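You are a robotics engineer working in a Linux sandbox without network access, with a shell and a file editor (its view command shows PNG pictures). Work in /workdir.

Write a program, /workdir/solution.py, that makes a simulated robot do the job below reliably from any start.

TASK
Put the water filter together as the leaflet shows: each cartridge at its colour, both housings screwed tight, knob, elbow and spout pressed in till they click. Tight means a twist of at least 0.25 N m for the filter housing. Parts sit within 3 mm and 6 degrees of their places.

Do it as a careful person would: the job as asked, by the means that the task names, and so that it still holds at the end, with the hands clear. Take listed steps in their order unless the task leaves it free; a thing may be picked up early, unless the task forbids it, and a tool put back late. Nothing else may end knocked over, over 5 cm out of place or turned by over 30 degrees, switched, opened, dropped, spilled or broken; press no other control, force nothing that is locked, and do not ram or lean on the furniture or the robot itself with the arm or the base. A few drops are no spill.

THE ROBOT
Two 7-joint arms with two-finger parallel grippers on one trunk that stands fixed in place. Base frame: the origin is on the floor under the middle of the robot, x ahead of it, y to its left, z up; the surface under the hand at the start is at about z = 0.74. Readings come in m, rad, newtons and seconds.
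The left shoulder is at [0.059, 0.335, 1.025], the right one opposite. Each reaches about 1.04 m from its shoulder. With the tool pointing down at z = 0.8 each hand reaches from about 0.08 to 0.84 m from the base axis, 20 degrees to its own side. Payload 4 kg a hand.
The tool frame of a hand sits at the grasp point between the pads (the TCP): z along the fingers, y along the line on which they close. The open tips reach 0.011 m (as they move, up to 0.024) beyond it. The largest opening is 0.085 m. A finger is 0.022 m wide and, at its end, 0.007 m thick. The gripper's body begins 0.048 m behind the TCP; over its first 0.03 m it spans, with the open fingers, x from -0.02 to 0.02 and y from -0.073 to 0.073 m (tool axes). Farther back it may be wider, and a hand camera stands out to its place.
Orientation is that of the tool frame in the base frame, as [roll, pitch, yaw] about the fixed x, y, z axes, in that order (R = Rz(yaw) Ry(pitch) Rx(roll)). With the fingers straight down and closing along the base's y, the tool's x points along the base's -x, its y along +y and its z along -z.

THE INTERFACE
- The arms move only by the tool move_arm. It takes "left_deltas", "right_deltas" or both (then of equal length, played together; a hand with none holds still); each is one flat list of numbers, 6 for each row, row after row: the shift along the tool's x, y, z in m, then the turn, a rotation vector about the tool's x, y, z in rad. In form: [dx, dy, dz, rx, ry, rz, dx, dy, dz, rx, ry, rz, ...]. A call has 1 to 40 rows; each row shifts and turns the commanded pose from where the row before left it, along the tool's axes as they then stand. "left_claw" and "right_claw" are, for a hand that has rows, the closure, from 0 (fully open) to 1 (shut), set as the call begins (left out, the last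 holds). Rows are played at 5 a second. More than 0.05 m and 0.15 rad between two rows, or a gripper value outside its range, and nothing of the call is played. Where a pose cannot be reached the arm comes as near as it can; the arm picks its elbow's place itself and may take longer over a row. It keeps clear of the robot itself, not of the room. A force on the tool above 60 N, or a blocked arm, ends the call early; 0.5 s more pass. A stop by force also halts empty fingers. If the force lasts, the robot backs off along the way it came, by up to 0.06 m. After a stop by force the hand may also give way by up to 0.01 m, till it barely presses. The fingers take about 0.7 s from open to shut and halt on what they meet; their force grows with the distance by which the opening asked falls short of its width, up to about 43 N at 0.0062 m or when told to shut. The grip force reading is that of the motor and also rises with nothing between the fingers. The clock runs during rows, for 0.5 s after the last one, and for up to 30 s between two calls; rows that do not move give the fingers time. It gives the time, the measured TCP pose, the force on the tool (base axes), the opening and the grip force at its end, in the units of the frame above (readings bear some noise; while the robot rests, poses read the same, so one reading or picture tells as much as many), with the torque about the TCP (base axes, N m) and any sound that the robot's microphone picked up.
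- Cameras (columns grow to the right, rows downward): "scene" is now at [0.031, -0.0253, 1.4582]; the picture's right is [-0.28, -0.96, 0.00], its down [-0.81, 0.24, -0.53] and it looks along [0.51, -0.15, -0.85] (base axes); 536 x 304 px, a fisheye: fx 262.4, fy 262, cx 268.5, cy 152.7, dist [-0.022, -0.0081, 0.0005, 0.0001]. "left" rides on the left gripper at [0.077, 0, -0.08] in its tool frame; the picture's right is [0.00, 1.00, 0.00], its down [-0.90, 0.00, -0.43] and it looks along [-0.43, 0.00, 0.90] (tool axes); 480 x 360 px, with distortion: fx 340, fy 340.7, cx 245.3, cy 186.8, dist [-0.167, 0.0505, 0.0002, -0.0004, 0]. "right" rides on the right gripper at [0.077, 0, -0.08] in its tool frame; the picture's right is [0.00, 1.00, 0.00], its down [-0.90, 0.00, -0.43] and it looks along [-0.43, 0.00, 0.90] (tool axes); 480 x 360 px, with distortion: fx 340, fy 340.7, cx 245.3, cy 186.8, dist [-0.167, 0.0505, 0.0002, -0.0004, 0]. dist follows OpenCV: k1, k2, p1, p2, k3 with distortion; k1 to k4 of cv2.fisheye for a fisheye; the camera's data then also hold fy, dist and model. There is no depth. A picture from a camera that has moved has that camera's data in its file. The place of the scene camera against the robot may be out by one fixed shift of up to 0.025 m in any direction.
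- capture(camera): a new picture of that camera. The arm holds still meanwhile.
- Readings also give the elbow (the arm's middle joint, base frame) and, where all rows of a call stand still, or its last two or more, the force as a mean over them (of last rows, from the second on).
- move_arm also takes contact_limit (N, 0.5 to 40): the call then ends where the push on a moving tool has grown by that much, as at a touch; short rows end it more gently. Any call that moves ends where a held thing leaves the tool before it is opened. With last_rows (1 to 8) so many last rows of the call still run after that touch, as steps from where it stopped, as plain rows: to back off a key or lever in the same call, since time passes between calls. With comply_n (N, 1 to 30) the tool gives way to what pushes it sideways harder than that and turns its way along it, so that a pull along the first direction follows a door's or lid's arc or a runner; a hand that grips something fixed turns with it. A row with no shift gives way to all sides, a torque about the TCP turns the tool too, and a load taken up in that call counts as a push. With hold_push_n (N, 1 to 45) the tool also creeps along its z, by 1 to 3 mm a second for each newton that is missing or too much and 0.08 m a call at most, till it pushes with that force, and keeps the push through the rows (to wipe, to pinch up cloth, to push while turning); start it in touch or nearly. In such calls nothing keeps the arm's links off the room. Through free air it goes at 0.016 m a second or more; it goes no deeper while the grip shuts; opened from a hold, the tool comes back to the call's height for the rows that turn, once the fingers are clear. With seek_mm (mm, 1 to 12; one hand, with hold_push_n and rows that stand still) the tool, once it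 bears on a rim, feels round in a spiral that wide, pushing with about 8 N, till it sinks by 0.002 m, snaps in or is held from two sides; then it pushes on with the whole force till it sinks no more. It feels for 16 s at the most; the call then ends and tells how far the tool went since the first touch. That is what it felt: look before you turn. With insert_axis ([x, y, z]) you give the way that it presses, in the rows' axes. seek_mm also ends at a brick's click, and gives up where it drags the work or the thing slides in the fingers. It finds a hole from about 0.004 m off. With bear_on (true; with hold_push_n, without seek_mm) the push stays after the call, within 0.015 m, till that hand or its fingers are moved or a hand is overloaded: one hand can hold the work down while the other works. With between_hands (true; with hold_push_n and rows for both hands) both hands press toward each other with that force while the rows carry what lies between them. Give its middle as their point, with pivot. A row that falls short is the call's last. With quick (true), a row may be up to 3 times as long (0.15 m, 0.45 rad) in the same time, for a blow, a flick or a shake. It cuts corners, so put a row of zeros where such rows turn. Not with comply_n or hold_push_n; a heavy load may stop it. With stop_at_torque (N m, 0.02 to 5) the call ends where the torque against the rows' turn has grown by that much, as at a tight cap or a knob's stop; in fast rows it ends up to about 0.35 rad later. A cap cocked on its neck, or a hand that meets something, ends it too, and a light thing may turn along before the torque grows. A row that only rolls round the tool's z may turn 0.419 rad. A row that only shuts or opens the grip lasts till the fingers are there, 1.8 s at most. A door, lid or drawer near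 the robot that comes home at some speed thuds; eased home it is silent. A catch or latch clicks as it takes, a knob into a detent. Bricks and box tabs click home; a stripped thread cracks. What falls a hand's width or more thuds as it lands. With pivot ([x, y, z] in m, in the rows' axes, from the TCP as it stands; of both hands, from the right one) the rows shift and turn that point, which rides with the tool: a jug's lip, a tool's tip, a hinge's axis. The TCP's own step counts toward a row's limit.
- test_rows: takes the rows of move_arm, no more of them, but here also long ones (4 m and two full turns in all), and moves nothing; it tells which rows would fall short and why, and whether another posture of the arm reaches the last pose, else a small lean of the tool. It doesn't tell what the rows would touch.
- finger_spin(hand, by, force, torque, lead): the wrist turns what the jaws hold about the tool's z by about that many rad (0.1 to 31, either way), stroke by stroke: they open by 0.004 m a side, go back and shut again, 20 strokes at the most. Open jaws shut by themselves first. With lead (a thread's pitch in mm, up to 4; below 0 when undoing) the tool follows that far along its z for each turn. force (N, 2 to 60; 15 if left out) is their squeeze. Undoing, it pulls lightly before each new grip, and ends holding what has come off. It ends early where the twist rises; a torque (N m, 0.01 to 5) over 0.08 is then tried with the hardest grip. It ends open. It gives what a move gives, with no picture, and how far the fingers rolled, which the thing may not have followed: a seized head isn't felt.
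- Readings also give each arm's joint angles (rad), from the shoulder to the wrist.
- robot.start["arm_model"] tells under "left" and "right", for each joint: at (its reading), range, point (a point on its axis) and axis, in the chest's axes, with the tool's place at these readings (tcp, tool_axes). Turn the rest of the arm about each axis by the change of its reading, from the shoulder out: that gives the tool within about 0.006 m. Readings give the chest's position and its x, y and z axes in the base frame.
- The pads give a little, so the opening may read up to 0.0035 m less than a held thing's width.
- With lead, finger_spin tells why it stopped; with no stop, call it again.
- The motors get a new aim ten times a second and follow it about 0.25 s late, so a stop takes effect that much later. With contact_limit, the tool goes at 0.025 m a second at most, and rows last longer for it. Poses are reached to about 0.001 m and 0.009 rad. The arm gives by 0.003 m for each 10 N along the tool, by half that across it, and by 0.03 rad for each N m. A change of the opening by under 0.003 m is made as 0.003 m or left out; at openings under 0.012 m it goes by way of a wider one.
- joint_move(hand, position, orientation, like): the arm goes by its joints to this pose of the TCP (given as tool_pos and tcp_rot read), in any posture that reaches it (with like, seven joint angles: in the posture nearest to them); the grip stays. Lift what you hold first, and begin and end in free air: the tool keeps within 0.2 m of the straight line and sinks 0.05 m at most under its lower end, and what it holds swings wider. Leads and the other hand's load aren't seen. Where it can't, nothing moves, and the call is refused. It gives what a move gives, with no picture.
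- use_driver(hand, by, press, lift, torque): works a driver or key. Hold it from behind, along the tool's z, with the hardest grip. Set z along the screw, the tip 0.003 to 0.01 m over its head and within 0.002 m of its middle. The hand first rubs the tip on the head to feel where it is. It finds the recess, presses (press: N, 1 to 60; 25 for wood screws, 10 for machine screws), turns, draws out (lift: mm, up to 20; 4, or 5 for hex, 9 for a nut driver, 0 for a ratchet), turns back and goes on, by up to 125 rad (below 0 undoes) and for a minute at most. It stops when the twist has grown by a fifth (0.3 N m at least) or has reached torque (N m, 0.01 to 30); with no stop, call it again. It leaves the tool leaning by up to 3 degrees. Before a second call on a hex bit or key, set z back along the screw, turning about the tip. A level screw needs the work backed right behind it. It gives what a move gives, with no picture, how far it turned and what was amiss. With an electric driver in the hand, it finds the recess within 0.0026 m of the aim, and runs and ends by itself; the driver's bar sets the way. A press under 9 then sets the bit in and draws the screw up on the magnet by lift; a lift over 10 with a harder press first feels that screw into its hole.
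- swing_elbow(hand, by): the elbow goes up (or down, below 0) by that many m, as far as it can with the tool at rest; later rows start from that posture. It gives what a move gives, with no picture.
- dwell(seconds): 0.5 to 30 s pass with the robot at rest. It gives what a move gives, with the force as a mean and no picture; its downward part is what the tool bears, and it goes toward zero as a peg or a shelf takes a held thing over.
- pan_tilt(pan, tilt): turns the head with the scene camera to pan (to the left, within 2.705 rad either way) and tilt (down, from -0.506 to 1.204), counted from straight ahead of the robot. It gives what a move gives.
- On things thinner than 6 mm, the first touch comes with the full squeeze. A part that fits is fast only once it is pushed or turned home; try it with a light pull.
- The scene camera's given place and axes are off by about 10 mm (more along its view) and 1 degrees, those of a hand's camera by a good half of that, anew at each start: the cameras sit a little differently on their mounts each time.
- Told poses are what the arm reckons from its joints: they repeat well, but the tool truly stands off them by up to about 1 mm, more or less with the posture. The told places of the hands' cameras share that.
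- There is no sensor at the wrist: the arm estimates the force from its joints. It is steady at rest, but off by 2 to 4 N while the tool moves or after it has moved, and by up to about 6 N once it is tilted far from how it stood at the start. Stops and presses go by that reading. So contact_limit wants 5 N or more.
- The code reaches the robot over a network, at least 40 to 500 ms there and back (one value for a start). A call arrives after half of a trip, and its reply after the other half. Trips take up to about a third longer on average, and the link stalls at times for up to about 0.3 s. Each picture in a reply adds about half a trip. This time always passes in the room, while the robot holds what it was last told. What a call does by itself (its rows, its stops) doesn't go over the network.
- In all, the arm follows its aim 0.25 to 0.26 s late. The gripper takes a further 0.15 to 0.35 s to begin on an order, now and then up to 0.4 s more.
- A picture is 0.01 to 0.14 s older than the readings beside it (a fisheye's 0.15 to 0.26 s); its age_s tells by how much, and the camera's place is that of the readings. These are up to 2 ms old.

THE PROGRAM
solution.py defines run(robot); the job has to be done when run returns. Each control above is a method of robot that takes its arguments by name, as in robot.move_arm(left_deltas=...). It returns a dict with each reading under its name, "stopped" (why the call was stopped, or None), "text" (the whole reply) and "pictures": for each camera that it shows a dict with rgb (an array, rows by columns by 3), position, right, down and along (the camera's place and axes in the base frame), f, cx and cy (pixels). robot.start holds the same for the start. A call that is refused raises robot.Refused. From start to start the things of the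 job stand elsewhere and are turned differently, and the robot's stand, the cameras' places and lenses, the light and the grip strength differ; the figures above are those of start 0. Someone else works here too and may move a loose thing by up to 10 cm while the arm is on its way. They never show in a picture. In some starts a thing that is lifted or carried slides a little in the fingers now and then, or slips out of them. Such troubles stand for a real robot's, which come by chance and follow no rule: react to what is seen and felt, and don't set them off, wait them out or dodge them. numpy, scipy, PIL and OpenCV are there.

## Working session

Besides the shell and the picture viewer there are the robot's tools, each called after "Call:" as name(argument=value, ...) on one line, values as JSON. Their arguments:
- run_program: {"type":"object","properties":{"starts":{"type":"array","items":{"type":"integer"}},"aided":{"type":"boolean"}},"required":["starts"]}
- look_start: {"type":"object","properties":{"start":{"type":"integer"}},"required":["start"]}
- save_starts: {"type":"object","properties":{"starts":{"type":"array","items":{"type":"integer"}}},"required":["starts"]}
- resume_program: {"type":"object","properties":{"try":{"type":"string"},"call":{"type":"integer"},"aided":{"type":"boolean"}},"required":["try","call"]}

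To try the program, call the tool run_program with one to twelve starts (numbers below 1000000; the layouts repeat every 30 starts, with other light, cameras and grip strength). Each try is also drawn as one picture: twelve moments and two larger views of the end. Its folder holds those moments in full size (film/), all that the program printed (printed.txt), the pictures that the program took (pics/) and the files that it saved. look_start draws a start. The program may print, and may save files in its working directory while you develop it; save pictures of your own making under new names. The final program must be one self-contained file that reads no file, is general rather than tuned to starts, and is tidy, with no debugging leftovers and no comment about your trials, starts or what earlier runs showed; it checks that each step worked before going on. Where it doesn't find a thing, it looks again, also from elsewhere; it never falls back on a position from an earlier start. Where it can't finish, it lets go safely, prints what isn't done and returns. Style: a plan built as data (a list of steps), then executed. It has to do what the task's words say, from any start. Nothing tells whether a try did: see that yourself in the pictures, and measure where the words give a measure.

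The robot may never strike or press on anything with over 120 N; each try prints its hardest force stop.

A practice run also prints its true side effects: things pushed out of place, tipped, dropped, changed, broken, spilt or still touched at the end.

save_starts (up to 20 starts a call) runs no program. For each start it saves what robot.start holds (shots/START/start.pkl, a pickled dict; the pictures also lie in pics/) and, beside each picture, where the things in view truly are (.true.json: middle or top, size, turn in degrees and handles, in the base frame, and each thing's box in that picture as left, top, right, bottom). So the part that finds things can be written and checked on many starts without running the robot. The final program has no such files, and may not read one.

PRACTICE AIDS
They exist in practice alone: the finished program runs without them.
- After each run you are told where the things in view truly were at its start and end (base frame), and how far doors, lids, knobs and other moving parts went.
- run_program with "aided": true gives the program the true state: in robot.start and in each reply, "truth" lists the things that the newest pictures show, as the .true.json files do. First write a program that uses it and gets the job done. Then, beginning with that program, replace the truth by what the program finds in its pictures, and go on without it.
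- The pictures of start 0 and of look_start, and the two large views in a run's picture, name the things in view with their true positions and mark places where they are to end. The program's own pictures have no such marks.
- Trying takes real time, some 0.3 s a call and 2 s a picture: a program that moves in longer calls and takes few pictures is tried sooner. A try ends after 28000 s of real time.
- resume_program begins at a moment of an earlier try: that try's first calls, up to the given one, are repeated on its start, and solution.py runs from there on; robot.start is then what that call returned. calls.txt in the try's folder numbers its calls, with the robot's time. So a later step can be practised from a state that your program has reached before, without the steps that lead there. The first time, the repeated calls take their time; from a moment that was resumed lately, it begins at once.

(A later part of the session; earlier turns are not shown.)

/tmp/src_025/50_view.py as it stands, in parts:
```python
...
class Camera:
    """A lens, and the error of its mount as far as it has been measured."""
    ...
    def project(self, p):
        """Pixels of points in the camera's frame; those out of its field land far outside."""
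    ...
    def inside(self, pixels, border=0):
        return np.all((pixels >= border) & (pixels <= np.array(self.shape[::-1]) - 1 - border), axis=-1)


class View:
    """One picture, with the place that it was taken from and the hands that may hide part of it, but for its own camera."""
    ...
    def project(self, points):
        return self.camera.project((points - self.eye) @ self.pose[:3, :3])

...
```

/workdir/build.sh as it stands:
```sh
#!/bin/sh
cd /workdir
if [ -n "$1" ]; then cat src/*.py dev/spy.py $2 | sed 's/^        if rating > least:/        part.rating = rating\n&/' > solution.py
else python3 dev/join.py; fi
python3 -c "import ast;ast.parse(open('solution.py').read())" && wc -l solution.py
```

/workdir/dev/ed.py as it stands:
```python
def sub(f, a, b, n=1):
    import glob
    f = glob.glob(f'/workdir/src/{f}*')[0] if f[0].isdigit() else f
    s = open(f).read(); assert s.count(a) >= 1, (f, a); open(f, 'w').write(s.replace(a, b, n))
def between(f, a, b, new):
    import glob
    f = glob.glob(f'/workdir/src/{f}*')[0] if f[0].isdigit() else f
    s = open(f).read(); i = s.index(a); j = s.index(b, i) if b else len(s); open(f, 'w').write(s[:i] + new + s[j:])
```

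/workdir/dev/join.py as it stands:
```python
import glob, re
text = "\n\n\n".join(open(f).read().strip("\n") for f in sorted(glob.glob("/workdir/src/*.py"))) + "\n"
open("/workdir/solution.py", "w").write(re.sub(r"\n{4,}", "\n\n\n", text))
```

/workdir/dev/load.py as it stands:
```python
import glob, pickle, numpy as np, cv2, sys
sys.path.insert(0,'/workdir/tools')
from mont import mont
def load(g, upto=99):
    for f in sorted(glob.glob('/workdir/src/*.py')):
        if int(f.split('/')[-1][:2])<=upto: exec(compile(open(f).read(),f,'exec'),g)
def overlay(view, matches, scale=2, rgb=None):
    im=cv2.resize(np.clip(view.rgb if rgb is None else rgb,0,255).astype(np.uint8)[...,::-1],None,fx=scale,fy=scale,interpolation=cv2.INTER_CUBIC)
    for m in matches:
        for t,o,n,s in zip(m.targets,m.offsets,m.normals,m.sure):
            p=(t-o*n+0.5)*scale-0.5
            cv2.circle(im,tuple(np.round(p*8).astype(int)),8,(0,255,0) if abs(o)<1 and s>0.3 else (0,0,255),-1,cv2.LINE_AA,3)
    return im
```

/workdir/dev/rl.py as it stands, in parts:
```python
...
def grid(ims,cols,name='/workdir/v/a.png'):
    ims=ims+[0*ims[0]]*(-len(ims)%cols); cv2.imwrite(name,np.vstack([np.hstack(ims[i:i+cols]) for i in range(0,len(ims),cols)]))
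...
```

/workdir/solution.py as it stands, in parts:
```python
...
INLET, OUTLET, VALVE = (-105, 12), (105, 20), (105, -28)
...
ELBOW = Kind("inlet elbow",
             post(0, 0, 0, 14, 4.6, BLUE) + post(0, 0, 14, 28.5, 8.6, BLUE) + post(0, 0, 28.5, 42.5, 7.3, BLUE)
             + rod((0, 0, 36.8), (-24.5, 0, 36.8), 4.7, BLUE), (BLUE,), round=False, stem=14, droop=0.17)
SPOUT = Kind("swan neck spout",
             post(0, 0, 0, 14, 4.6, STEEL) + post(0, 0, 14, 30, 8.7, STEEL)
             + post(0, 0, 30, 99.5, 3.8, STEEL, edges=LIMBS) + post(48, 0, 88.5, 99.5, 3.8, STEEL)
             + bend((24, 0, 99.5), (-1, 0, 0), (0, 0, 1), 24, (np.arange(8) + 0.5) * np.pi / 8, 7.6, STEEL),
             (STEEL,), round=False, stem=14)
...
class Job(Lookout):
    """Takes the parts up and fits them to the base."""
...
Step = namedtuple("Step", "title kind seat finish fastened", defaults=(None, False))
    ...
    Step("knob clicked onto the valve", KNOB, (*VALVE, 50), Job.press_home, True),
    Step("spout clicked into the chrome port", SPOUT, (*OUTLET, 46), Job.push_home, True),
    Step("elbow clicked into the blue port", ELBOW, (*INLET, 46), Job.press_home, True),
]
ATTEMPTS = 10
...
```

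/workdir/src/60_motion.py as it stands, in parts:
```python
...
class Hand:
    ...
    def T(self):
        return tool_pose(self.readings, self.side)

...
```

View /workdir/runs/025_start301/film.png

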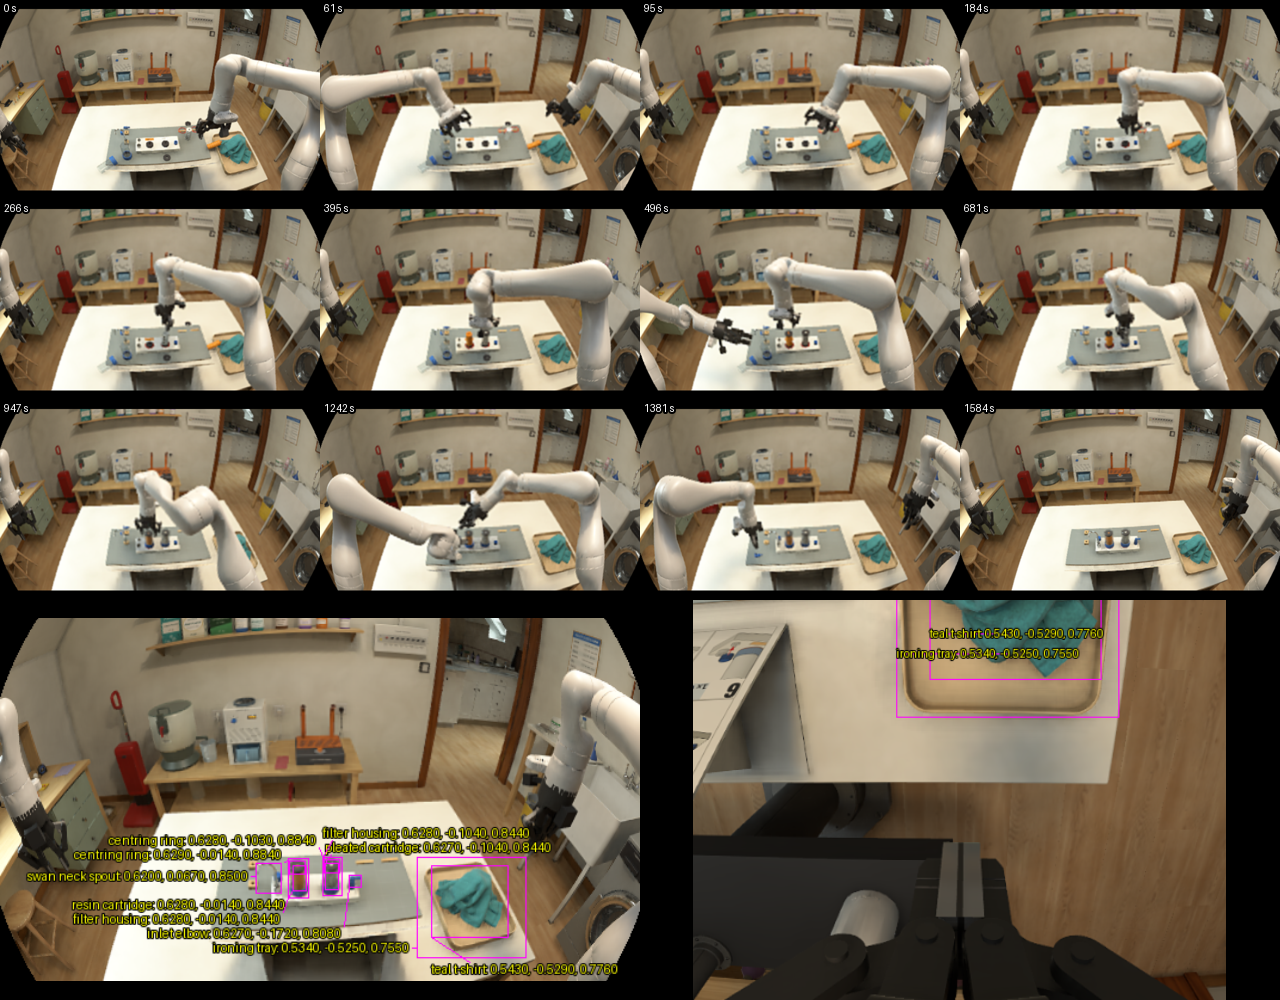

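```bash
cd /workdir/dev; export OMP_NUM_THREADS=1; cat > c28.py <<'EOF'
"""Crops of the last pictures that show a station point: c28.py run 'start:mx,my,sign' ..."""
from rl import *
def crops(d, P, n, half, low=False):
    out=[]; fs=sorted(glob.glob(d+'/pics/*.json'),key=lambda f:-int(os.path.basename(f).split('_')[0]))
    for f in fs:
        j=json.load(open(f)); j['rgb']=cv2.imread(f[:-5]+'.png')
        if j['model']!='radial': continue
        v=View(Camera(j),j); px=v.project(P); dist=np.linalg.norm(v.eye-P)
        if not v.camera.inside(px,30) or dist>.36: continue
        x,y=np.rint(px).astype(int); r=int(.008*340/dist); b,g,rr=j['rgb'][y-r:y+r,x-r:x+r].reshape(-1,3).T.astype(int)
        if not low and np.mean(b-rr>25)<.5: continue
        h=half*340/dist; k=150/h; M=np.array([[k,0,150-k*px[0]],[0,k,150-k*px[1]]]); im=cv2.warpAffine(j['rgb'],M,(300,300),flags=cv2.INTER_CUBIC)
        cv2.putText(im,d[-3:]+' '+os.path.basename(f)[:-5],(4,16),0,.5,(0,255,255),1); out.append(im)
        if len(out)==n: break
    return out+[np.zeros((300,300,3),np.uint8)]*(n-len(out))
ims=[]
for a in sys.argv[3:]:
    s,v=a.split(':'); mx,my,sg=map(float,v.split(',')); d=f'/workdir/runs/{sys.argv[1]}_start{s}'
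    if sys.argv[2]=='knob': ims+=crops(d,np.array([mx+sg*.04,my+sg*.105,.8]),2,.045)
    else: ims+=crops(d,np.array([mx,my,.79]),4,.09,True)
grid(ims,4)
EOF
python3 c28.py 025 knob 301:.628,-.059,1 302:.628,-.11,1 303:.627,-.059,1 304:.6275,-.059,1 305:.628,-.06,1 307:.6285,.04,1; cp ../v/a.png ../v/b.png; python3 c28.py 025 seal 300:.674,.01,-1 308:.7245,-.04,-1
```

```text
(no output)
```

View /workdir/v/b.png

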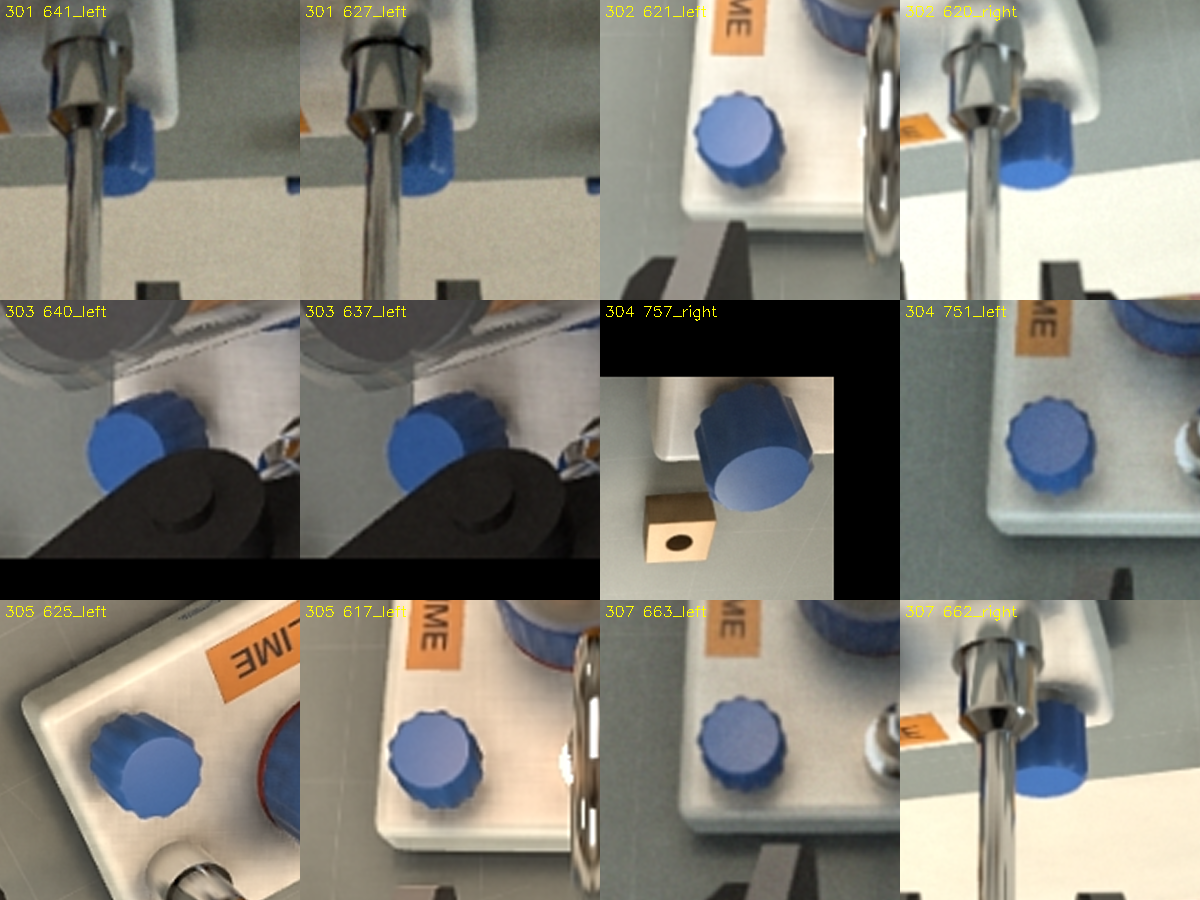

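View /workdir/v/a.png

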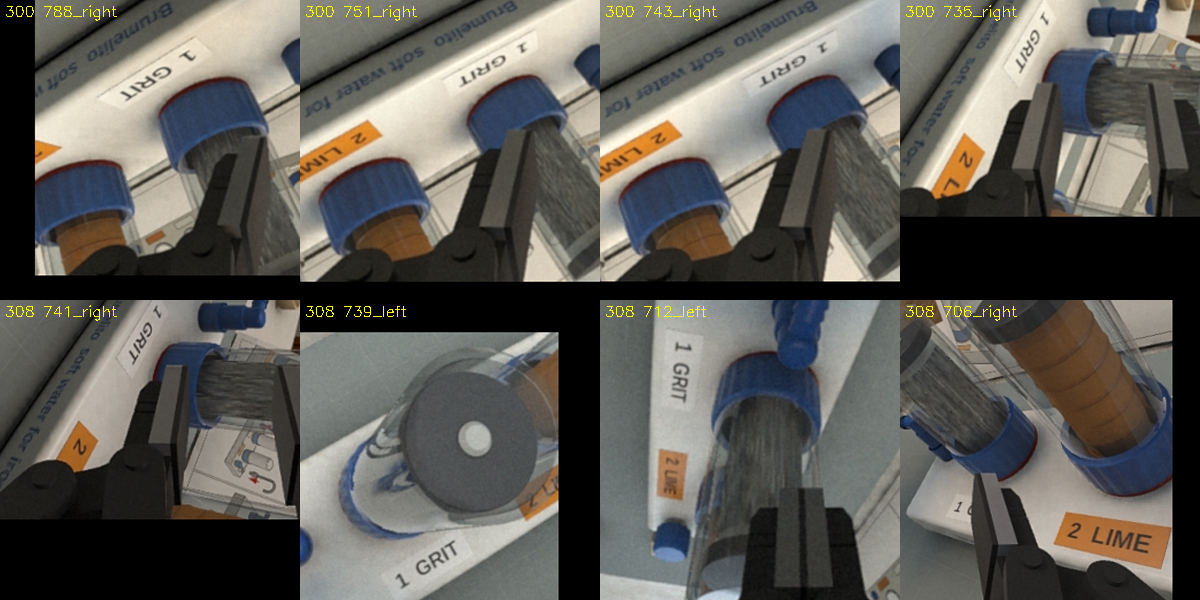

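```bash
cd /workdir/dev; python3 - <<'EOF'
from ed import *
a='''    Step("spout clicked into the chrome port", SPOUT, (*OUTLET, 46), Job.push_home, True),
'''
b='''    Step("elbow clicked into the blue port", ELBOW, (*INLET, 46), Job.press_home, True),
'''
sub('80',a+b,b+a)
EOF
cd ..; ./build.sh; diff solution.py /tmp/solution_025.py; cp solution.py /tmp/solution_026.py
```

```text
2313 solution.py
2288d2287
<     Step("elbow clicked into the blue port", ELBOW, (*INLET, 46), Job.press_home, True),
2289a2289
>     Step("elbow clicked into the blue port", ELBOW, (*INLET, 46), Job.press_home, True),
```

Call:
run_program(starts=[310,311,312,313,314,315,316,317,318,319], aided=false)

```text
start 310: the program ran to its end; ended at 1407 s after 668 calls; force stops 0; side effects: none; picture: runs/026_start310/film.png
truly, at the start (base frame, m): sealing ring middle [0.749, -0.315, 0.761], turned 90.0 degrees; pleated cartridge middle [0.614, -0.288, 0.798], turned -1.0 degrees; centring ring middle [0.548, -0.334, 0.756], turned 84.0 degrees; sealing ring middle [0.749, -0.23, 0.761], turned 90.0 degrees; resin cartridge middle [0.643, -0.358, 0.798], turned 16.0 degrees; centring ring middle [0.476, -0.319, 0.744], turned 91.0 degrees; filter housing middle [0.574, 0.115, 0.808], turned 90.0 degrees; filter housing middle [0.542, 0.227, 0.776], turned -164.0 degrees; swan neck spout middle [0.674, 0.15, 0.817], turned 90.0 degrees; inlet elbow middle [0.722, 0.134, 0.76], turned -180.0 degrees; valve knob middle [0.73, 0.182, 0.762], turned 52.0 degrees; water filter leaflet middle [0.401, -0.062, 0.873], turned 90.0 degrees; filter base middle [0.639, -0.06, 0.784], turned 90.0 degrees; filter parts board middle [0.659, -0.06, 0.754], turned 90.0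 degrees
truly, at the end (base frame, m): pleated cartridge middle [0.627, -0.105, 0.844], turned -4.0 degrees; centring ring middle [0.627, -0.105, 0.884], turned 73.0 degrees; resin cartridge middle [0.627, -0.015, 0.844], turned 7.0 degrees; centring ring middle [0.628, -0.014, 0.884], turned 47.0 degrees; filter housing middle [0.627, -0.105, 0.844], turned 84.0 degrees; filter housing middle [0.627, -0.015, 0.844], turned 3.0 degrees; swan neck spout middle [0.619, 0.066, 0.85], turned 92.0 degrees; inlet elbow middle [0.627, -0.173, 0.808], turned 89.0 degrees; valve knob middle [0.668, 0.045, 0.8], turned 82.0 degrees; teal t-shirt middle [0.543, -0.528, 0.776], its own corners (two of the hem, then the upper outer ends) [[0.539, -0.449, 0.745], [0.547, -0.521, 0.745], [0.445, -0.577, 0.745], [0.62, -0.473, 0.745]], the middle of its top edge [0.52, -0.612, 0.749], 21% lying open; ironing tray middle [0.534, -0.525, 0.755], turned 180.0 degrees
done: sealing ring round the white boss
done: sealing ring round the orange boss
done: pleated cartridge on the white boss
done: resin cartridge on the orange boss
done: centring ring on the pleated cartridge
done: centring ring on the resin cartridge
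done: housing screwed over the pleated cartridge
done: housing screwed over the resin cartridge
done: knob clicked onto the valve
done: elbow clicked into the blue port
done: spout clicked into the chrome port

start 311: the program ran to its end; ended at 1519 s after 745 calls; force stops 0; side effects: none; picture: runs/026_start311/film.png
truly, at the start (base frame, m): sealing ring middle [0.749, -0.265, 0.761], turned 90.0 degrees; pleated cartridge middle [0.687, -0.227, 0.798], turned 34.0 degrees; centring ring middle [0.798, -0.095, 0.756], turned 38.0 degrees; sealing ring middle [0.749, -0.18, 0.761], turned 90.0 degrees; resin cartridge middle [0.589, -0.253, 0.798], turned 128.0 degrees; centring ring middle [0.526, -0.284, 0.756], turned -170.0 degrees; filter housing middle [0.574, 0.165, 0.808], turned 90.0 degrees; filter housing middle [0.462, 0.265, 0.766], turned -8.0 degrees; swan neck spout middle [0.674, 0.2, 0.817], turned 90.0 degrees; inlet elbow middle [0.756, 0.15, 0.76], turned -82.0 degrees; valve knob middle [0.785, 0.216, 0.762], turned -31.0 degrees; water filter leaflet middle [0.386, -0.013, 0.873], turned 90.0 degrees; filter base middle [0.639, -0.01, 0.784], turned 90.0 degrees; filter parts board middle [0.659, -0.01, 0.754], turned 90.0 degrees; teal t-shirt middle [0.543, -0.478, 0.776], its own corners (two of the hem, then the upper outer ends) [[0.539, -0.399, 0.745], [0.547, -0.471, 0.745], [0.445, -0.527, 0.745], [0.62, -0.423, 0.745]], the middle of its top edge [0.52, -0.562, 0.749], 21% lying open; ironing tray middle [0.534, -0.475, 0.755], turned 180.0 degrees
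truly, at the end (base frame, m): pleated cartridge middle [0.627, -0.055, 0.844], turned 82.0 degrees; centring ring middle [0.627, 0.035, 0.884], turned 42.0 degrees; sealing ring middle [0.627, 0.035, 0.786], turned 114.0 degrees; resin cartridge middle [0.627, 0.035, 0.844], turned -178.0 degrees; centring ring middle [0.626, -0.054, 0.884], turned -109.0 degrees; filter housing middle [0.627, -0.055, 0.844], turned 59.0 degrees; filter housing middle [0.627, 0.035, 0.844], turned 89.0 degrees; swan neck spout middle [0.62, 0.117, 0.85], turned 90.0 degrees; inlet elbow middle [0.626, -0.123, 0.808], turned 91.0 degrees; valve knob middle [0.668, 0.095, 0.8], turned -98.0 degrees; teal t-shirt middle [0.543, -0.478, 0.776], its own corners (two of the hem, then the upper outer ends) [[0.539, -0.399, 0.745], [0.547, -0.471, 0.745], [0.445, -0.527, 0.745], [0.62, -0.423, 0.745]], the middle of its top edge [0.52, -0.562, 0.749], 21% lying open; ironing tray middle [0.534, -0.475, 0.755], turned 180.0 degrees
sealing ring round the white boss: the sealing ring slipped out of the fingers
done: sealing ring round the white boss
sealing ring round the orange boss: the right hand met something on its way to the sealing ring
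done: sealing ring round the orange boss
done: pleated cartridge on the white boss
done: resin cartridge on the orange boss
done: centring ring on the pleated cartridge
done: centring ring on the resin cartridge
done: housing screwed over the pleated cartridge
done: housing screwed over the resin cartridge
done: knob clicked onto the valve
done: elbow clicked into the blue port
done: spout clicked into the chrome port

start 312: the program ran to its end; ended at 1505 s after 693 calls; force stops 0; side effects: none; picture: runs/026_start312/film.png
truly, at the start (base frame, m): sealing ring middle [0.749, -0.165, 0.761], turned 90.0 degrees; pleated cartridge middle [0.643, -0.131, 0.798], turned 44.0 degrees; centring ring middle [0.539, -0.209, 0.756], turned 111.0 degrees; sealing ring middle [0.749, -0.08, 0.761], turned 90.0 degrees; resin cartridge middle [0.607, -0.246, 0.781], turned 11.0 degrees; centring ring middle [0.766, 0.074, 0.756], turned -73.0 degrees; filter housing middle [0.592, 0.268, 0.777], turned -85.0 degrees; filter housing middle [0.526, 0.345, 0.777], turned -3.0 degrees; swan neck spout middle [0.674, 0.3, 0.817], turned 90.0 degrees; inlet elbow middle [0.807, 0.306, 0.752], turned -43.0 degrees; valve knob middle [0.739, 0.33, 0.762], turned 59.0 degrees; water filter leaflet middle [0.38, 0.093, 0.873], turned 90.0 degrees; teal t-shirt middle [0.543, -0.379, 0.776], its own corners (two of the hem, then the upper outer ends) [[0.539, -0.299, 0.745], [0.547, -0.372, 0.745], [0.445, -0.428, 0.745], [0.62, -0.324, 0.745]], the middle of its top edge [0.52, -0.463, 0.749], 21% lying open; ironing tray middle [0.534, -0.375, 0.755], turned 180.0 degrees; filter base middle [0.639, 0.09, 0.784], turned 90.0 degrees; filter parts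 board middle [0.659, 0.09, 0.754], turned 90.0 degrees
truly, at the end (base frame, m): pleated cartridge middle [0.628, 0.046, 0.844], turned 87.0 degrees; centring ring middle [0.628, 0.046, 0.884], turned 155.0 degrees; sealing ring middle [0.628, 0.136, 0.786], turned 94.0 degrees; resin cartridge middle [0.629, 0.135, 0.844], turned 88.0 degrees; centring ring middle [0.629, 0.135, 0.884], turned -92.0 degrees; filter housing middle [0.628, 0.046, 0.844], turned -174.0 degrees; filter housing middle [0.628, 0.136, 0.844], turned 0.0 degrees; swan neck spout middle [0.621, 0.217, 0.85], turned 90.0 degrees; inlet elbow middle [0.628, -0.022, 0.808], turned 87.0 degrees; valve knob middle [0.669, 0.196, 0.8], turned 43.0 degrees; teal t-shirt middle [0.543, -0.379, 0.776], its own corners (two of the hem, then the upper outer ends) [[0.539, -0.299, 0.745], [0.547, -0.372, 0.745], [0.445, -0.428, 0.745], [0.62, -0.324, 0.745]], the middle of its top edge [0.52, -0.463, 0.749], 21% lying open; ironing tray middle [0.534, -0.375, 0.755], turned 180.0 degrees
done: sealing ring round the white boss
done: sealing ring round the orange boss
done: pleated cartridge on the white boss
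done: resin cartridge on the orange boss
done: centring ring on the pleated cartridge
done: centring ring on the resin cartridge
done: housing screwed over the pleated cartridge
done: housing screwed over the resin cartridge
done: knob clicked onto the valve
elbow clicked into the blue port: the left hand met something on its way to the inlet elbow
done: elbow clicked into the blue port
done: spout clicked into the chrome port

start 313: the program ran to its end; ended at 1468 s after 704 calls; force stops 0; side effects: none; picture: runs/026_start313/film.png
truly, at the start (base frame, m): sealing ring middle [0.749, -0.315, 0.761], turned 90.0 degrees; pleated cartridge middle [0.674, -0.249, 0.798], turned -151.0 degrees; centring ring middle [0.823, -0.392, 0.744], turned 103.0 degrees; sealing ring middle [0.749, -0.23, 0.761], turned 90.0 degrees; resin cartridge middle [0.616, -0.303, 0.798], turned -72.0 degrees; centring ring middle [0.557, -0.298, 0.756], turned -77.0 degrees; filter housing middle [0.574, 0.115, 0.808], turned 90.0 degrees; filter housing middle [0.532, 0.191, 0.776], turned 55.0 degrees; swan neck spout middle [0.674, 0.15, 0.817], turned 90.0 degrees; inlet elbow middle [0.825, 0.115, 0.748], turned 127.0 degrees; valve knob middle [0.723, 0.214, 0.762], turned 58.0 degrees; water filter leaflet middle [0.394, -0.06, 0.873], turned 90.0 degrees; filter base middle [0.639, -0.06, 0.784], turned 90.0 degrees; filter parts board middle [0.659, -0.06, 0.754], turned 90.0 degrees; teal t-shirt middle [0.543, -0.528, 0.776], its own corners (two of the hem, then the upper outer ends) [[0.539, -0.449, 0.745], [0.547, -0.521, 0.745], [0.445, -0.577, 0.745], [0.62, -0.473, 0.745]], the middle of its top edge [0.52, -0.612, 0.749], 21% lying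 open; ironing tray middle [0.534, -0.525, 0.755], turned 180.0 degrees
truly, at the end (base frame, m): pleated cartridge middle [0.627, -0.104, 0.844], turned -131.0 degrees; centring ring middle [0.627, -0.103, 0.884], turned 110.0 degrees; resin cartridge middle [0.628, -0.014, 0.844], turned -88.0 degrees; centring ring middle [0.628, -0.014, 0.884], turned -14.0 degrees; filter housing middle [0.627, -0.104, 0.844], turned 57.0 degrees; filter housing middle [0.628, -0.014, 0.844], turned 69.0 degrees; swan neck spout middle [0.622, 0.067, 0.85], turned 87.0 degrees; inlet elbow middle [0.627, -0.172, 0.808], turned 91.0 degrees; valve knob middle [0.668, 0.045, 0.8], turned 89.0 degrees; teal t-shirt middle [0.543, -0.528, 0.776], its own corners (two of the hem, then the upper outer ends) [[0.539, -0.449, 0.745], [0.547, -0.521, 0.745], [0.445, -0.577, 0.745], [0.62, -0.473, 0.745]], the middle of its top edge [0.52, -0.612, 0.749], 21% lying open; ironing tray middle [0.534, -0.525, 0.755], turned 180.0 degrees
done: sealing ring round the white boss
done: sealing ring round the orange boss
done: pleated cartridge on the white boss
done: resin cartridge on the orange boss
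done: centring ring on the pleated cartridge
done: centring ring on the resin cartridge
done: housing screwed over the pleated cartridge
done: housing screwed over the resin cartridge
done: knob clicked onto the valve
done: elbow clicked into the blue port
done: spout clicked into the chrome port

start 314: the program ran to its end; ended at 1348 s after 651 calls; force stops 0; side effects: none; picture: runs/026_start314/film.png
truly, at the start (base frame, m): sealing ring middle [0.749, -0.265, 0.761], turned 90.0 degrees; pleated cartridge middle [0.65, -0.208, 0.798], turned -65.0 degrees; centring ring middle [0.562, -0.301, 0.756], turned -174.0 degrees; sealing ring middle [0.749, -0.18, 0.761], turned 90.0 degrees; resin cartridge middle [0.639, -0.301, 0.798], turned -35.0 degrees; centring ring middle [0.801, 0.05, 0.755], turned 44.0 degrees; filter housing middle [0.568, 0.175, 0.777], turned 149.0 degrees; filter housing middle [0.545, 0.28, 0.776], turned 161.0 degrees; swan neck spout middle [0.674, 0.2, 0.817], turned 90.0 degrees; inlet elbow middle [0.754, 0.172, 0.776], turned 90.0 degrees; valve knob middle [0.718, 0.242, 0.762], turned 12.0 degrees; water filter leaflet middle [0.395, -0.014, 0.873], turned 90.0 degrees; teal t-shirt middle [0.543, -0.478, 0.776], its own corners (two of the hem, then the upper outer ends) [[0.539, -0.399, 0.745], [0.547, -0.471, 0.745], [0.445, -0.527, 0.745], [0.62, -0.423, 0.745]], the middle of its top edge [0.52, -0.562, 0.749], 21% lying open; ironing tray middle [0.534, -0.475, 0.755], turned 180.0 degrees; filter base middle [0.639, -0.01, 0.784], turned 90.0 degrees; filter parts board middle [0.659, -0.01, 0.754], turned 90.0 degrees
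truly, at the end (base frame, m): pleated cartridge middle [0.628, -0.054, 0.844], turned -77.0 degrees; centring ring middle [0.628, -0.054, 0.884], turned 116.0 degrees; resin cartridge middle [0.628, 0.035, 0.844], turned -46.0 degrees; centring ring middle [0.629, 0.035, 0.884], turned 63.0 degrees; filter housing middle [0.628, 0.035, 0.844], turned 6.0 degrees; filter housing middle [0.628, -0.055, 0.844], turned -8.0 degrees; swan neck spout middle [0.621, 0.117, 0.85], turned 90.0 degrees; inlet elbow middle [0.628, -0.123, 0.808], turned 90.0 degrees; valve knob middle [0.669, 0.095, 0.8], turned 37.0 degrees; teal t-shirt middle [0.543, -0.478, 0.776], its own corners (two of the hem, then the upper outer ends) [[0.539, -0.399, 0.745], [0.547, -0.471, 0.745], [0.445, -0.527, 0.745], [0.62, -0.423, 0.745]], the middle of its top edge [0.52, -0.562, 0.749], 21% lying open; ironing tray middle [0.534, -0.475, 0.755], turned 180.0 degrees
done: sealing ring round the white boss
done: sealing ring round the orange boss
done: pleated cartridge on the white boss
done: resin cartridge on the orange boss
done: centring ring on the pleated cartridge
done: centring ring on the resin cartridge
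done: housing screwed over the pleated cartridge
done: housing screwed over the resin cartridge
done: knob clicked onto the valve
done: elbow clicked into the blue port
done: spout clicked into the chrome port

start 315: the program ran to its end; ended at 1468 s after 674 calls; force stops 0; side effects: none; picture: runs/026_start315/film.png
truly, at the start (base frame, m): sealing ring middle [0.749, -0.265, 0.761], turned 90.0 degrees; pleated cartridge middle [0.672, -0.213, 0.798], turned -88.0 degrees; centring ring middle [0.614, -0.195, 0.756], turned 6.0 degrees; sealing ring middle [0.749, -0.18, 0.761], turned 90.0 degrees; resin cartridge middle [0.689, -0.28, 0.798], turned -100.0 degrees; centring ring middle [0.872, -0.149, 0.744], turned 132.0 degrees; filter housing middle [0.574, 0.165, 0.808], turned 90.0 degrees; filter housing middle [0.586, 0.28, 0.776], turned -179.0 degrees; swan neck spout middle [0.674, 0.2, 0.817], turned 90.0 degrees; inlet elbow middle [0.831, 0.212, 0.748], turned -89.0 degrees; valve knob middle [0.734, 0.277, 0.762], turned 121.0 degrees; water filter leaflet middle [0.39, -0.025, 0.873], turned 89.0 degrees; teal t-shirt middle [0.543, -0.478, 0.776], its own corners (two of the hem, then the upper outer ends) [[0.539, -0.399, 0.745], [0.547, -0.471, 0.745], [0.445, -0.527, 0.745], [0.62, -0.423, 0.745]], the middle of its top edge [0.52, -0.562, 0.749], 21% lying open; filter base middle [0.639, -0.01, 0.784], turned 90.0 degrees; ironing tray middle [0.534, -0.475, 0.755], turned 180.0 degrees; filter parts board middle [0.659, -0.01, 0.754], turned 90.0 degrees
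truly, at the end (base frame, m): pleated cartridge middle [0.622, -0.059, 0.844], turned -81.0 degrees; centring ring middle [0.622, -0.058, 0.884], turned -5.0 degrees; resin cartridge middle [0.617, 0.03, 0.844], turned -92.0 degrees; centring ring middle [0.618, 0.031, 0.884], turned 134.0 degrees; filter housing middle [0.623, -0.059, 0.844], turned 56.0 degrees; filter housing middle [0.617, 0.031, 0.844], turned 3.0 degrees; swan neck spout middle [0.604, 0.112, 0.85], turned 92.0 degrees; inlet elbow middle [0.627, -0.127, 0.808], turned 91.0 degrees; valve knob middle [0.653, 0.093, 0.8], turned 132.0 degrees; teal t-shirt middle [0.543, -0.478, 0.776], its own corners (two of the hem, then the upper outer ends) [[0.539, -0.399, 0.745], [0.547, -0.471, 0.745], [0.445, -0.527, 0.745], [0.62, -0.423, 0.745]], the middle of its top edge [0.52, -0.562, 0.749], 21% lying open; ironing tray middle [0.534, -0.475, 0.755], turned 180.0 degrees
done: sealing ring round the white boss
done: sealing ring round the orange boss
done: pleated cartridge on the white boss
done: resin cartridge on the orange boss
done: centring ring on the pleated cartridge
done: centring ring on the resin cartridge
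done: housing screwed over the pleated cartridge
done: housing screwed over the resin cartridge
done: knob clicked onto the valve
done: elbow clicked into the blue port
done: spout clicked into the chrome port

start 316: the program ran to its end; ended at 1310 s after 649 calls; force stops 0; side effects: none; picture: runs/026_start316/film.png
truly, at the start (base frame, m): sealing ring middle [0.749, -0.165, 0.761], turned 90.0 degrees; pleated cartridge middle [0.676, -0.117, 0.798], turned 81.0 degrees; centring ring middle [0.485, -0.19, 0.744], turned -134.0 degrees; sealing ring middle [0.749, -0.08, 0.761], turned 90.0 degrees; resin cartridge middle [0.691, -0.174, 0.798], turned -77.0 degrees; centring ring middle [0.54, -0.071, 0.756], turned 28.0 degrees; filter housing middle [0.574, 0.265, 0.808], turned 90.0 degrees; filter housing middle [0.489, 0.356, 0.769], turned -157.0 degrees; swan neck spout middle [0.674, 0.3, 0.817], turned 90.0 degrees; inlet elbow middle [0.791, 0.304, 0.76], turned -37.0 degrees; valve knob middle [0.776, 0.36, 0.762], turned 13.0 degrees; water filter leaflet middle [0.394, 0.09, 0.873], turned 90.0 degrees; teal t-shirt middle [0.543, -0.378, 0.776], its own corners (two of the hem, then the upper outer ends) [[0.539, -0.299, 0.745], [0.547, -0.371, 0.745], [0.445, -0.427, 0.745], [0.62, -0.323, 0.745]], the middle of its top edge [0.52, -0.462, 0.749], 21% lying open; filter base middle [0.639, 0.09, 0.784], turned 90.0 degrees; ironing tray middle [0.534, -0.375, 0.755], turned 180.0 degrees; filter parts board middle [0.659, 0.09, 0.754], turned 90.0 degrees
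truly, at the end (base frame, m): pleated cartridge middle [0.627, 0.045, 0.844], turned 114.0 degrees; centring ring middle [0.627, 0.045, 0.884], turned 131.0 degrees; sealing ring middle [0.628, 0.135, 0.786], turned 107.0 degrees; resin cartridge middle [0.628, 0.135, 0.844], turned -44.0 degrees; centring ring middle [0.627, 0.135, 0.884], turned 42.0 degrees; filter housing middle [0.628, 0.045, 0.844], turned 123.0 degrees; filter housing middle [0.628, 0.135, 0.844], turned -48.0 degrees; swan neck spout middle [0.62, 0.216, 0.85], turned 91.0 degrees; inlet elbow middle [0.627, -0.023, 0.808], turned 89.0 degrees; valve knob middle [0.668, 0.195, 0.8], turned -55.0 degrees; teal t-shirt middle [0.543, -0.378, 0.776], its own corners (two of the hem, then the upper outer ends) [[0.539, -0.299, 0.745], [0.547, -0.371, 0.745], [0.445, -0.427, 0.745], [0.62, -0.323, 0.745]], the middle of its top edge [0.52, -0.462, 0.749], 21% lying open; ironing tray middle [0.534, -0.375, 0.755], turned 180.0 degrees
done: sealing ring round the white boss
done: sealing ring round the orange boss
done: pleated cartridge on the white boss
done: resin cartridge on the orange boss
done: centring ring on the pleated cartridge
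done: centring ring on the resin cartridge
done: housing screwed over the pleated cartridge
done: housing screwed over the resin cartridge
done: knob clicked onto the valve
done: elbow clicked into the blue port
done: spout clicked into the chrome port

start 317: the program ran to its end; ended at 1514 s after 716 calls; force stops 0; side effects: none; picture: runs/026_start317/film.png
truly, at the start (base frame, m): sealing ring middle [0.749, -0.265, 0.761], turned 90.0 degrees; pleated cartridge middle [0.592, -0.197, 0.798], turned 53.0 degrees; centring ring middle [0.567, -0.305, 0.756], turned 173.0 degrees; sealing ring middle [0.749, -0.18, 0.761], turned 90.0 degrees; resin cartridge middle [0.648, -0.293, 0.798], turned 133.0 degrees; centring ring middle [0.75, 0.028, 0.756], turned -27.0 degrees; filter housing middle [0.574, 0.165, 0.808], turned 90.0 degrees; filter housing middle [0.492, 0.274, 0.773], turned 107.0 degrees; swan neck spout middle [0.674, 0.2, 0.817], turned 90.0 degrees; valve knob middle [0.778, 0.277, 0.762], turned 75.0 degrees; water filter leaflet middle [0.394, -0.01, 0.873], turned 90.0 degrees; teal t-shirt middle [0.543, -0.478, 0.776], its own corners (two of the hem, then the upper outer ends) [[0.539, -0.399, 0.745], [0.547, -0.471, 0.745], [0.445, -0.527, 0.745], [0.62, -0.423, 0.745]], the middle of its top edge [0.52, -0.562, 0.749], 21% lying open; ironing tray middle [0.534, -0.475, 0.755], turned 180.0 degrees; filter base middle [0.639, -0.01, 0.784], turned 90.0 degrees; filter parts board middle [0.659, -0.01, 0.754], turned 90.0 degrees; toothbrush parts board middle [0.444, -0.16, 0.589], turned 90.0 degrees
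truly, at the end (base frame, m): pleated cartridge middle [0.628, -0.055, 0.844], turned 32.0 degrees; centring ring middle [0.628, -0.054, 0.884], turned 133.0 degrees; sealing ring middle [0.627, 0.035, 0.786], turned 101.0 degrees; resin cartridge middle [0.628, 0.035, 0.844], turned 118.0 degrees; centring ring middle [0.628, 0.034, 0.884], turned -70.0 degrees; filter housing middle [0.628, -0.055, 0.844], turned 81.0 degrees; filter housing middle [0.628, 0.035, 0.844], turned 12.0 degrees; swan neck spout middle [0.62, 0.117, 0.85], turned 91.0 degrees; inlet elbow middle [0.628, -0.123, 0.808], turned 93.0 degrees; valve knob middle [0.668, 0.095, 0.8], turned 120.0 degrees; teal t-shirt middle [0.543, -0.478, 0.776], its own corners (two of the hem, then the upper outer ends) [[0.539, -0.399, 0.745], [0.547, -0.471, 0.745], [0.445, -0.527, 0.745], [0.62, -0.423, 0.745]], the middle of its top edge [0.52, -0.562, 0.749], 21% lying open; ironing tray middle [0.534, -0.475, 0.755], turned 180.0 degrees
done: sealing ring round the white boss
done: sealing ring round the orange boss
done: pleated cartridge on the white boss
done: resin cartridge on the orange boss
done: centring ring on the pleated cartridge
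done: centring ring on the resin cartridge
done: housing screwed over the pleated cartridge
done: housing screwed over the resin cartridge
knob clicked onto the valve: the valve knob is not where it was
done: knob clicked onto the valve
done: elbow clicked into the blue port
done: spout clicked into the chrome port

start 318: the program ran to its end; ended at 1433 s after 693 calls; force stops 0; side effects: none; picture: runs/026_start318/film.png
truly, at the start (base frame, m): sealing ring middle [0.749, -0.265, 0.761], turned 90.0 degrees; pleated cartridge middle [0.61, -0.218, 0.798], turned -122.0 degrees; centring ring middle [0.783, -0.118, 0.756], turned -90.0 degrees; sealing ring middle [0.749, -0.18, 0.761], turned 90.0 degrees; resin cartridge middle [0.681, -0.293, 0.798], turned 130.0 degrees; centring ring middle [0.562, -0.313, 0.755], turned -109.0 degrees; filter housing middle [0.574, 0.165, 0.808], turned 90.0 degrees; filter housing middle [0.574, 0.25, 0.808], turned 90.0 degrees; swan neck spout middle [0.674, 0.2, 0.817], turned 90.0 degrees; inlet elbow middle [0.816, 0.2, 0.752], turned -21.0 degrees; valve knob middle [0.73, 0.251, 0.762], turned -77.0 degrees; water filter leaflet middle [0.398, -0.026, 0.873], turned 92.0 degrees; teal t-shirt middle [0.543, -0.478, 0.776], its own corners (two of the hem, then the upper outer ends) [[0.539, -0.399, 0.745], [0.547, -0.471, 0.745], [0.445, -0.527, 0.745], [0.62, -0.423, 0.745]], the middle of its top edge [0.52, -0.562, 0.749], 21% lying open; ironing tray middle [0.534, -0.475, 0.755], turned 180.0 degrees; filter base middle [0.639, -0.01, 0.784], turned 90.0 degrees; filter parts board middle [0.659, -0.01, 0.754], turned 90.0 degrees
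truly, at the end (base frame, m): pleated cartridge middle [0.627, -0.053, 0.844], turned -139.0 degrees; centring ring middle [0.629, 0.037, 0.884], turned -102.0 degrees; resin cartridge middle [0.628, 0.037, 0.844], turned 123.0 degrees; centring ring middle [0.627, -0.053, 0.884], turned -35.0 degrees; filter housing middle [0.627, -0.054, 0.844], turned 63.0 degrees; filter housing middle [0.628, 0.036, 0.844], turned 132.0 degrees; swan neck spout middle [0.623, 0.118, 0.85], turned 83.0 degrees; inlet elbow middle [0.627, -0.122, 0.808], turned 92.0 degrees; valve knob middle [0.669, 0.096, 0.8], turned -58.0 degrees; teal t-shirt middle [0.543, -0.478, 0.776], its own corners (two of the hem, then the upper outer ends) [[0.539, -0.399, 0.745], [0.547, -0.471, 0.745], [0.445, -0.527, 0.745], [0.62, -0.423, 0.745]], the middle of its top edge [0.52, -0.562, 0.749], 21% lying open; ironing tray middle [0.534, -0.475, 0.755], turned 180.0 degrees
done: sealing ring round the white boss
done: sealing ring round the orange boss
done: pleated cartridge on the white boss
done: resin cartridge on the orange boss
done: centring ring on the pleated cartridge
done: centring ring on the resin cartridge
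done: housing screwed over the pleated cartridge
done: housing screwed over the resin cartridge
done: knob clicked onto the valve
done: elbow clicked into the blue port
done: spout clicked into the chrome port

start 319: the program ran to its end; ended at 1421 s after 680 calls; force stops 0; side effects: none; picture: runs/026_start319/film.png
truly, at the start (base frame, m): sealing ring middle [0.749, -0.265, 0.761], turned 90.0 degrees; pleated cartridge middle [0.606, -0.222, 0.798], turned 5.0 degrees; centring ring middle [0.819, -0.345, 0.744], turned 109.0 degrees; sealing ring middle [0.749, -0.18, 0.761], turned 90.0 degrees; resin cartridge middle [0.613, -0.278, 0.798], turned -159.0 degrees; centring ring middle [0.863, -0.1, 0.744], turned 153.0 degrees; filter housing middle [0.574, 0.165, 0.808], turned 90.0 degrees; filter housing middle [0.476, 0.234, 0.767], turned -156.0 degrees; swan neck spout middle [0.674, 0.2, 0.817], turned 90.0 degrees; inlet elbow middle [0.713, 0.189, 0.76], turned 76.0 degrees; valve knob middle [0.775, 0.233, 0.762], turned 13.0 degrees; water filter leaflet middle [0.392, -0.019, 0.873], turned 92.0 degrees; teal t-shirt middle [0.543, -0.478, 0.776], its own corners (two of the hem, then the upper outer ends) [[0.539, -0.399, 0.745], [0.547, -0.471, 0.745], [0.445, -0.527, 0.745], [0.62, -0.423, 0.745]], the middle of its top edge [0.52, -0.562, 0.749], 21% lying open; ironing tray middle [0.534, -0.475, 0.755], turned 180.0 degrees; filter base middle [0.639, -0.01, 0.784], turned 90.0 degrees; filter parts board middle [0.659, -0.01, 0.754], turned 90.0 degrees
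truly, at the end (base frame, m): pleated cartridge middle [0.627, -0.054, 0.844], turned 2.0 degrees; centring ring middle [0.627, -0.053, 0.884], turned 119.0 degrees; sealing ring middle [0.627, 0.036, 0.786], turned 102.0 degrees; resin cartridge middle [0.628, 0.036, 0.844], turned -174.0 degrees; centring ring middle [0.628, 0.036, 0.884], turned 154.0 degrees; filter housing middle [0.627, -0.054, 0.844], turned 51.0 degrees; filter housing middle [0.628, 0.036, 0.844], turned 106.0 degrees; swan neck spout middle [0.621, 0.118, 0.85], turned 87.0 degrees; inlet elbow middle [0.627, -0.122, 0.808], turned 90.0 degrees; valve knob middle [0.668, 0.096, 0.8], turned 5.0 degrees; teal t-shirt middle [0.543, -0.478, 0.776], its own corners (two of the hem, then the upper outer ends) [[0.539, -0.399, 0.745], [0.547, -0.471, 0.745], [0.445, -0.527, 0.745], [0.62, -0.423, 0.745]], the middle of its top edge [0.52, -0.562, 0.749], 21% lying open; ironing tray middle [0.534, -0.475, 0.755], turned 180.0 degrees
done: sealing ring round the white boss
done: sealing ring round the orange boss
done: pleated cartridge on the white boss
done: resin cartridge on the orange boss
done: centring ring on the pleated cartridge
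done: centring ring on the resin cartridge
done: housing screwed over the pleated cartridge
done: housing screwed over the resin cartridge
knob clicked onto the valve: the valve knob is not where it was
done: knob clicked onto the valve
elbow clicked into the blue port: the left hand met something on its way to the inlet elbow
done: elbow clicked into the blue port
done: spout clicked into the chrome port
```

```bash
cd /workdir; cat dev/c14.py; ./build.sh dev
```

```text
"""spout yaw errors (relative to the base's) by stage"""
from rl import *
def yaw(T): return np.degrees(np.arctan2(T[1,0],T[0,0]))
def w(a): return (a+180)%360-180
for run in sys.argv[2:]:
  for d in sorted(glob.glob(f'../runs/{run}_start*')):
    R=Run(run+':'+d.split('start')[-1]); out=[]; best={}; be=0; fin=''
    for f in R.follows:
        tr=[t for v in f['views'] for t in R.views[v[0]]['truth'] or []]
        if f['kind']=='filter base':
            b=[t for t in tr if t['name']=='filter base']
            if b and f['share']>.5: be=w(yaw(f['out'])-b[-1]['yaw']); by=b[-1]['yaw']
        elif sys.argv[1] in f['kind'] and any(s in f['where'] for s in ('line_up','true_up','inspect')):
            s=[t for t in tr if t['name']==f['kind']]
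            if not s: continue
            k=tuple(v[0] for v in f['views'])
            if k not in best or f['share']>best[k][0]: best[k]=(f['share'],'T' if 'true_up' in f['where'] else 'I' if 'inspect' in f['where'] else 'm',w(yaw(f['out'])-s[-1]['yaw'])-be); fin=w(s[-1]['yaw']-by)
    print(d[-3:],' '.join(f'{b}{c:+.1f}' for a,b,c in list(best.values())[:9]),'| final',fin)
2391 solution.py
```

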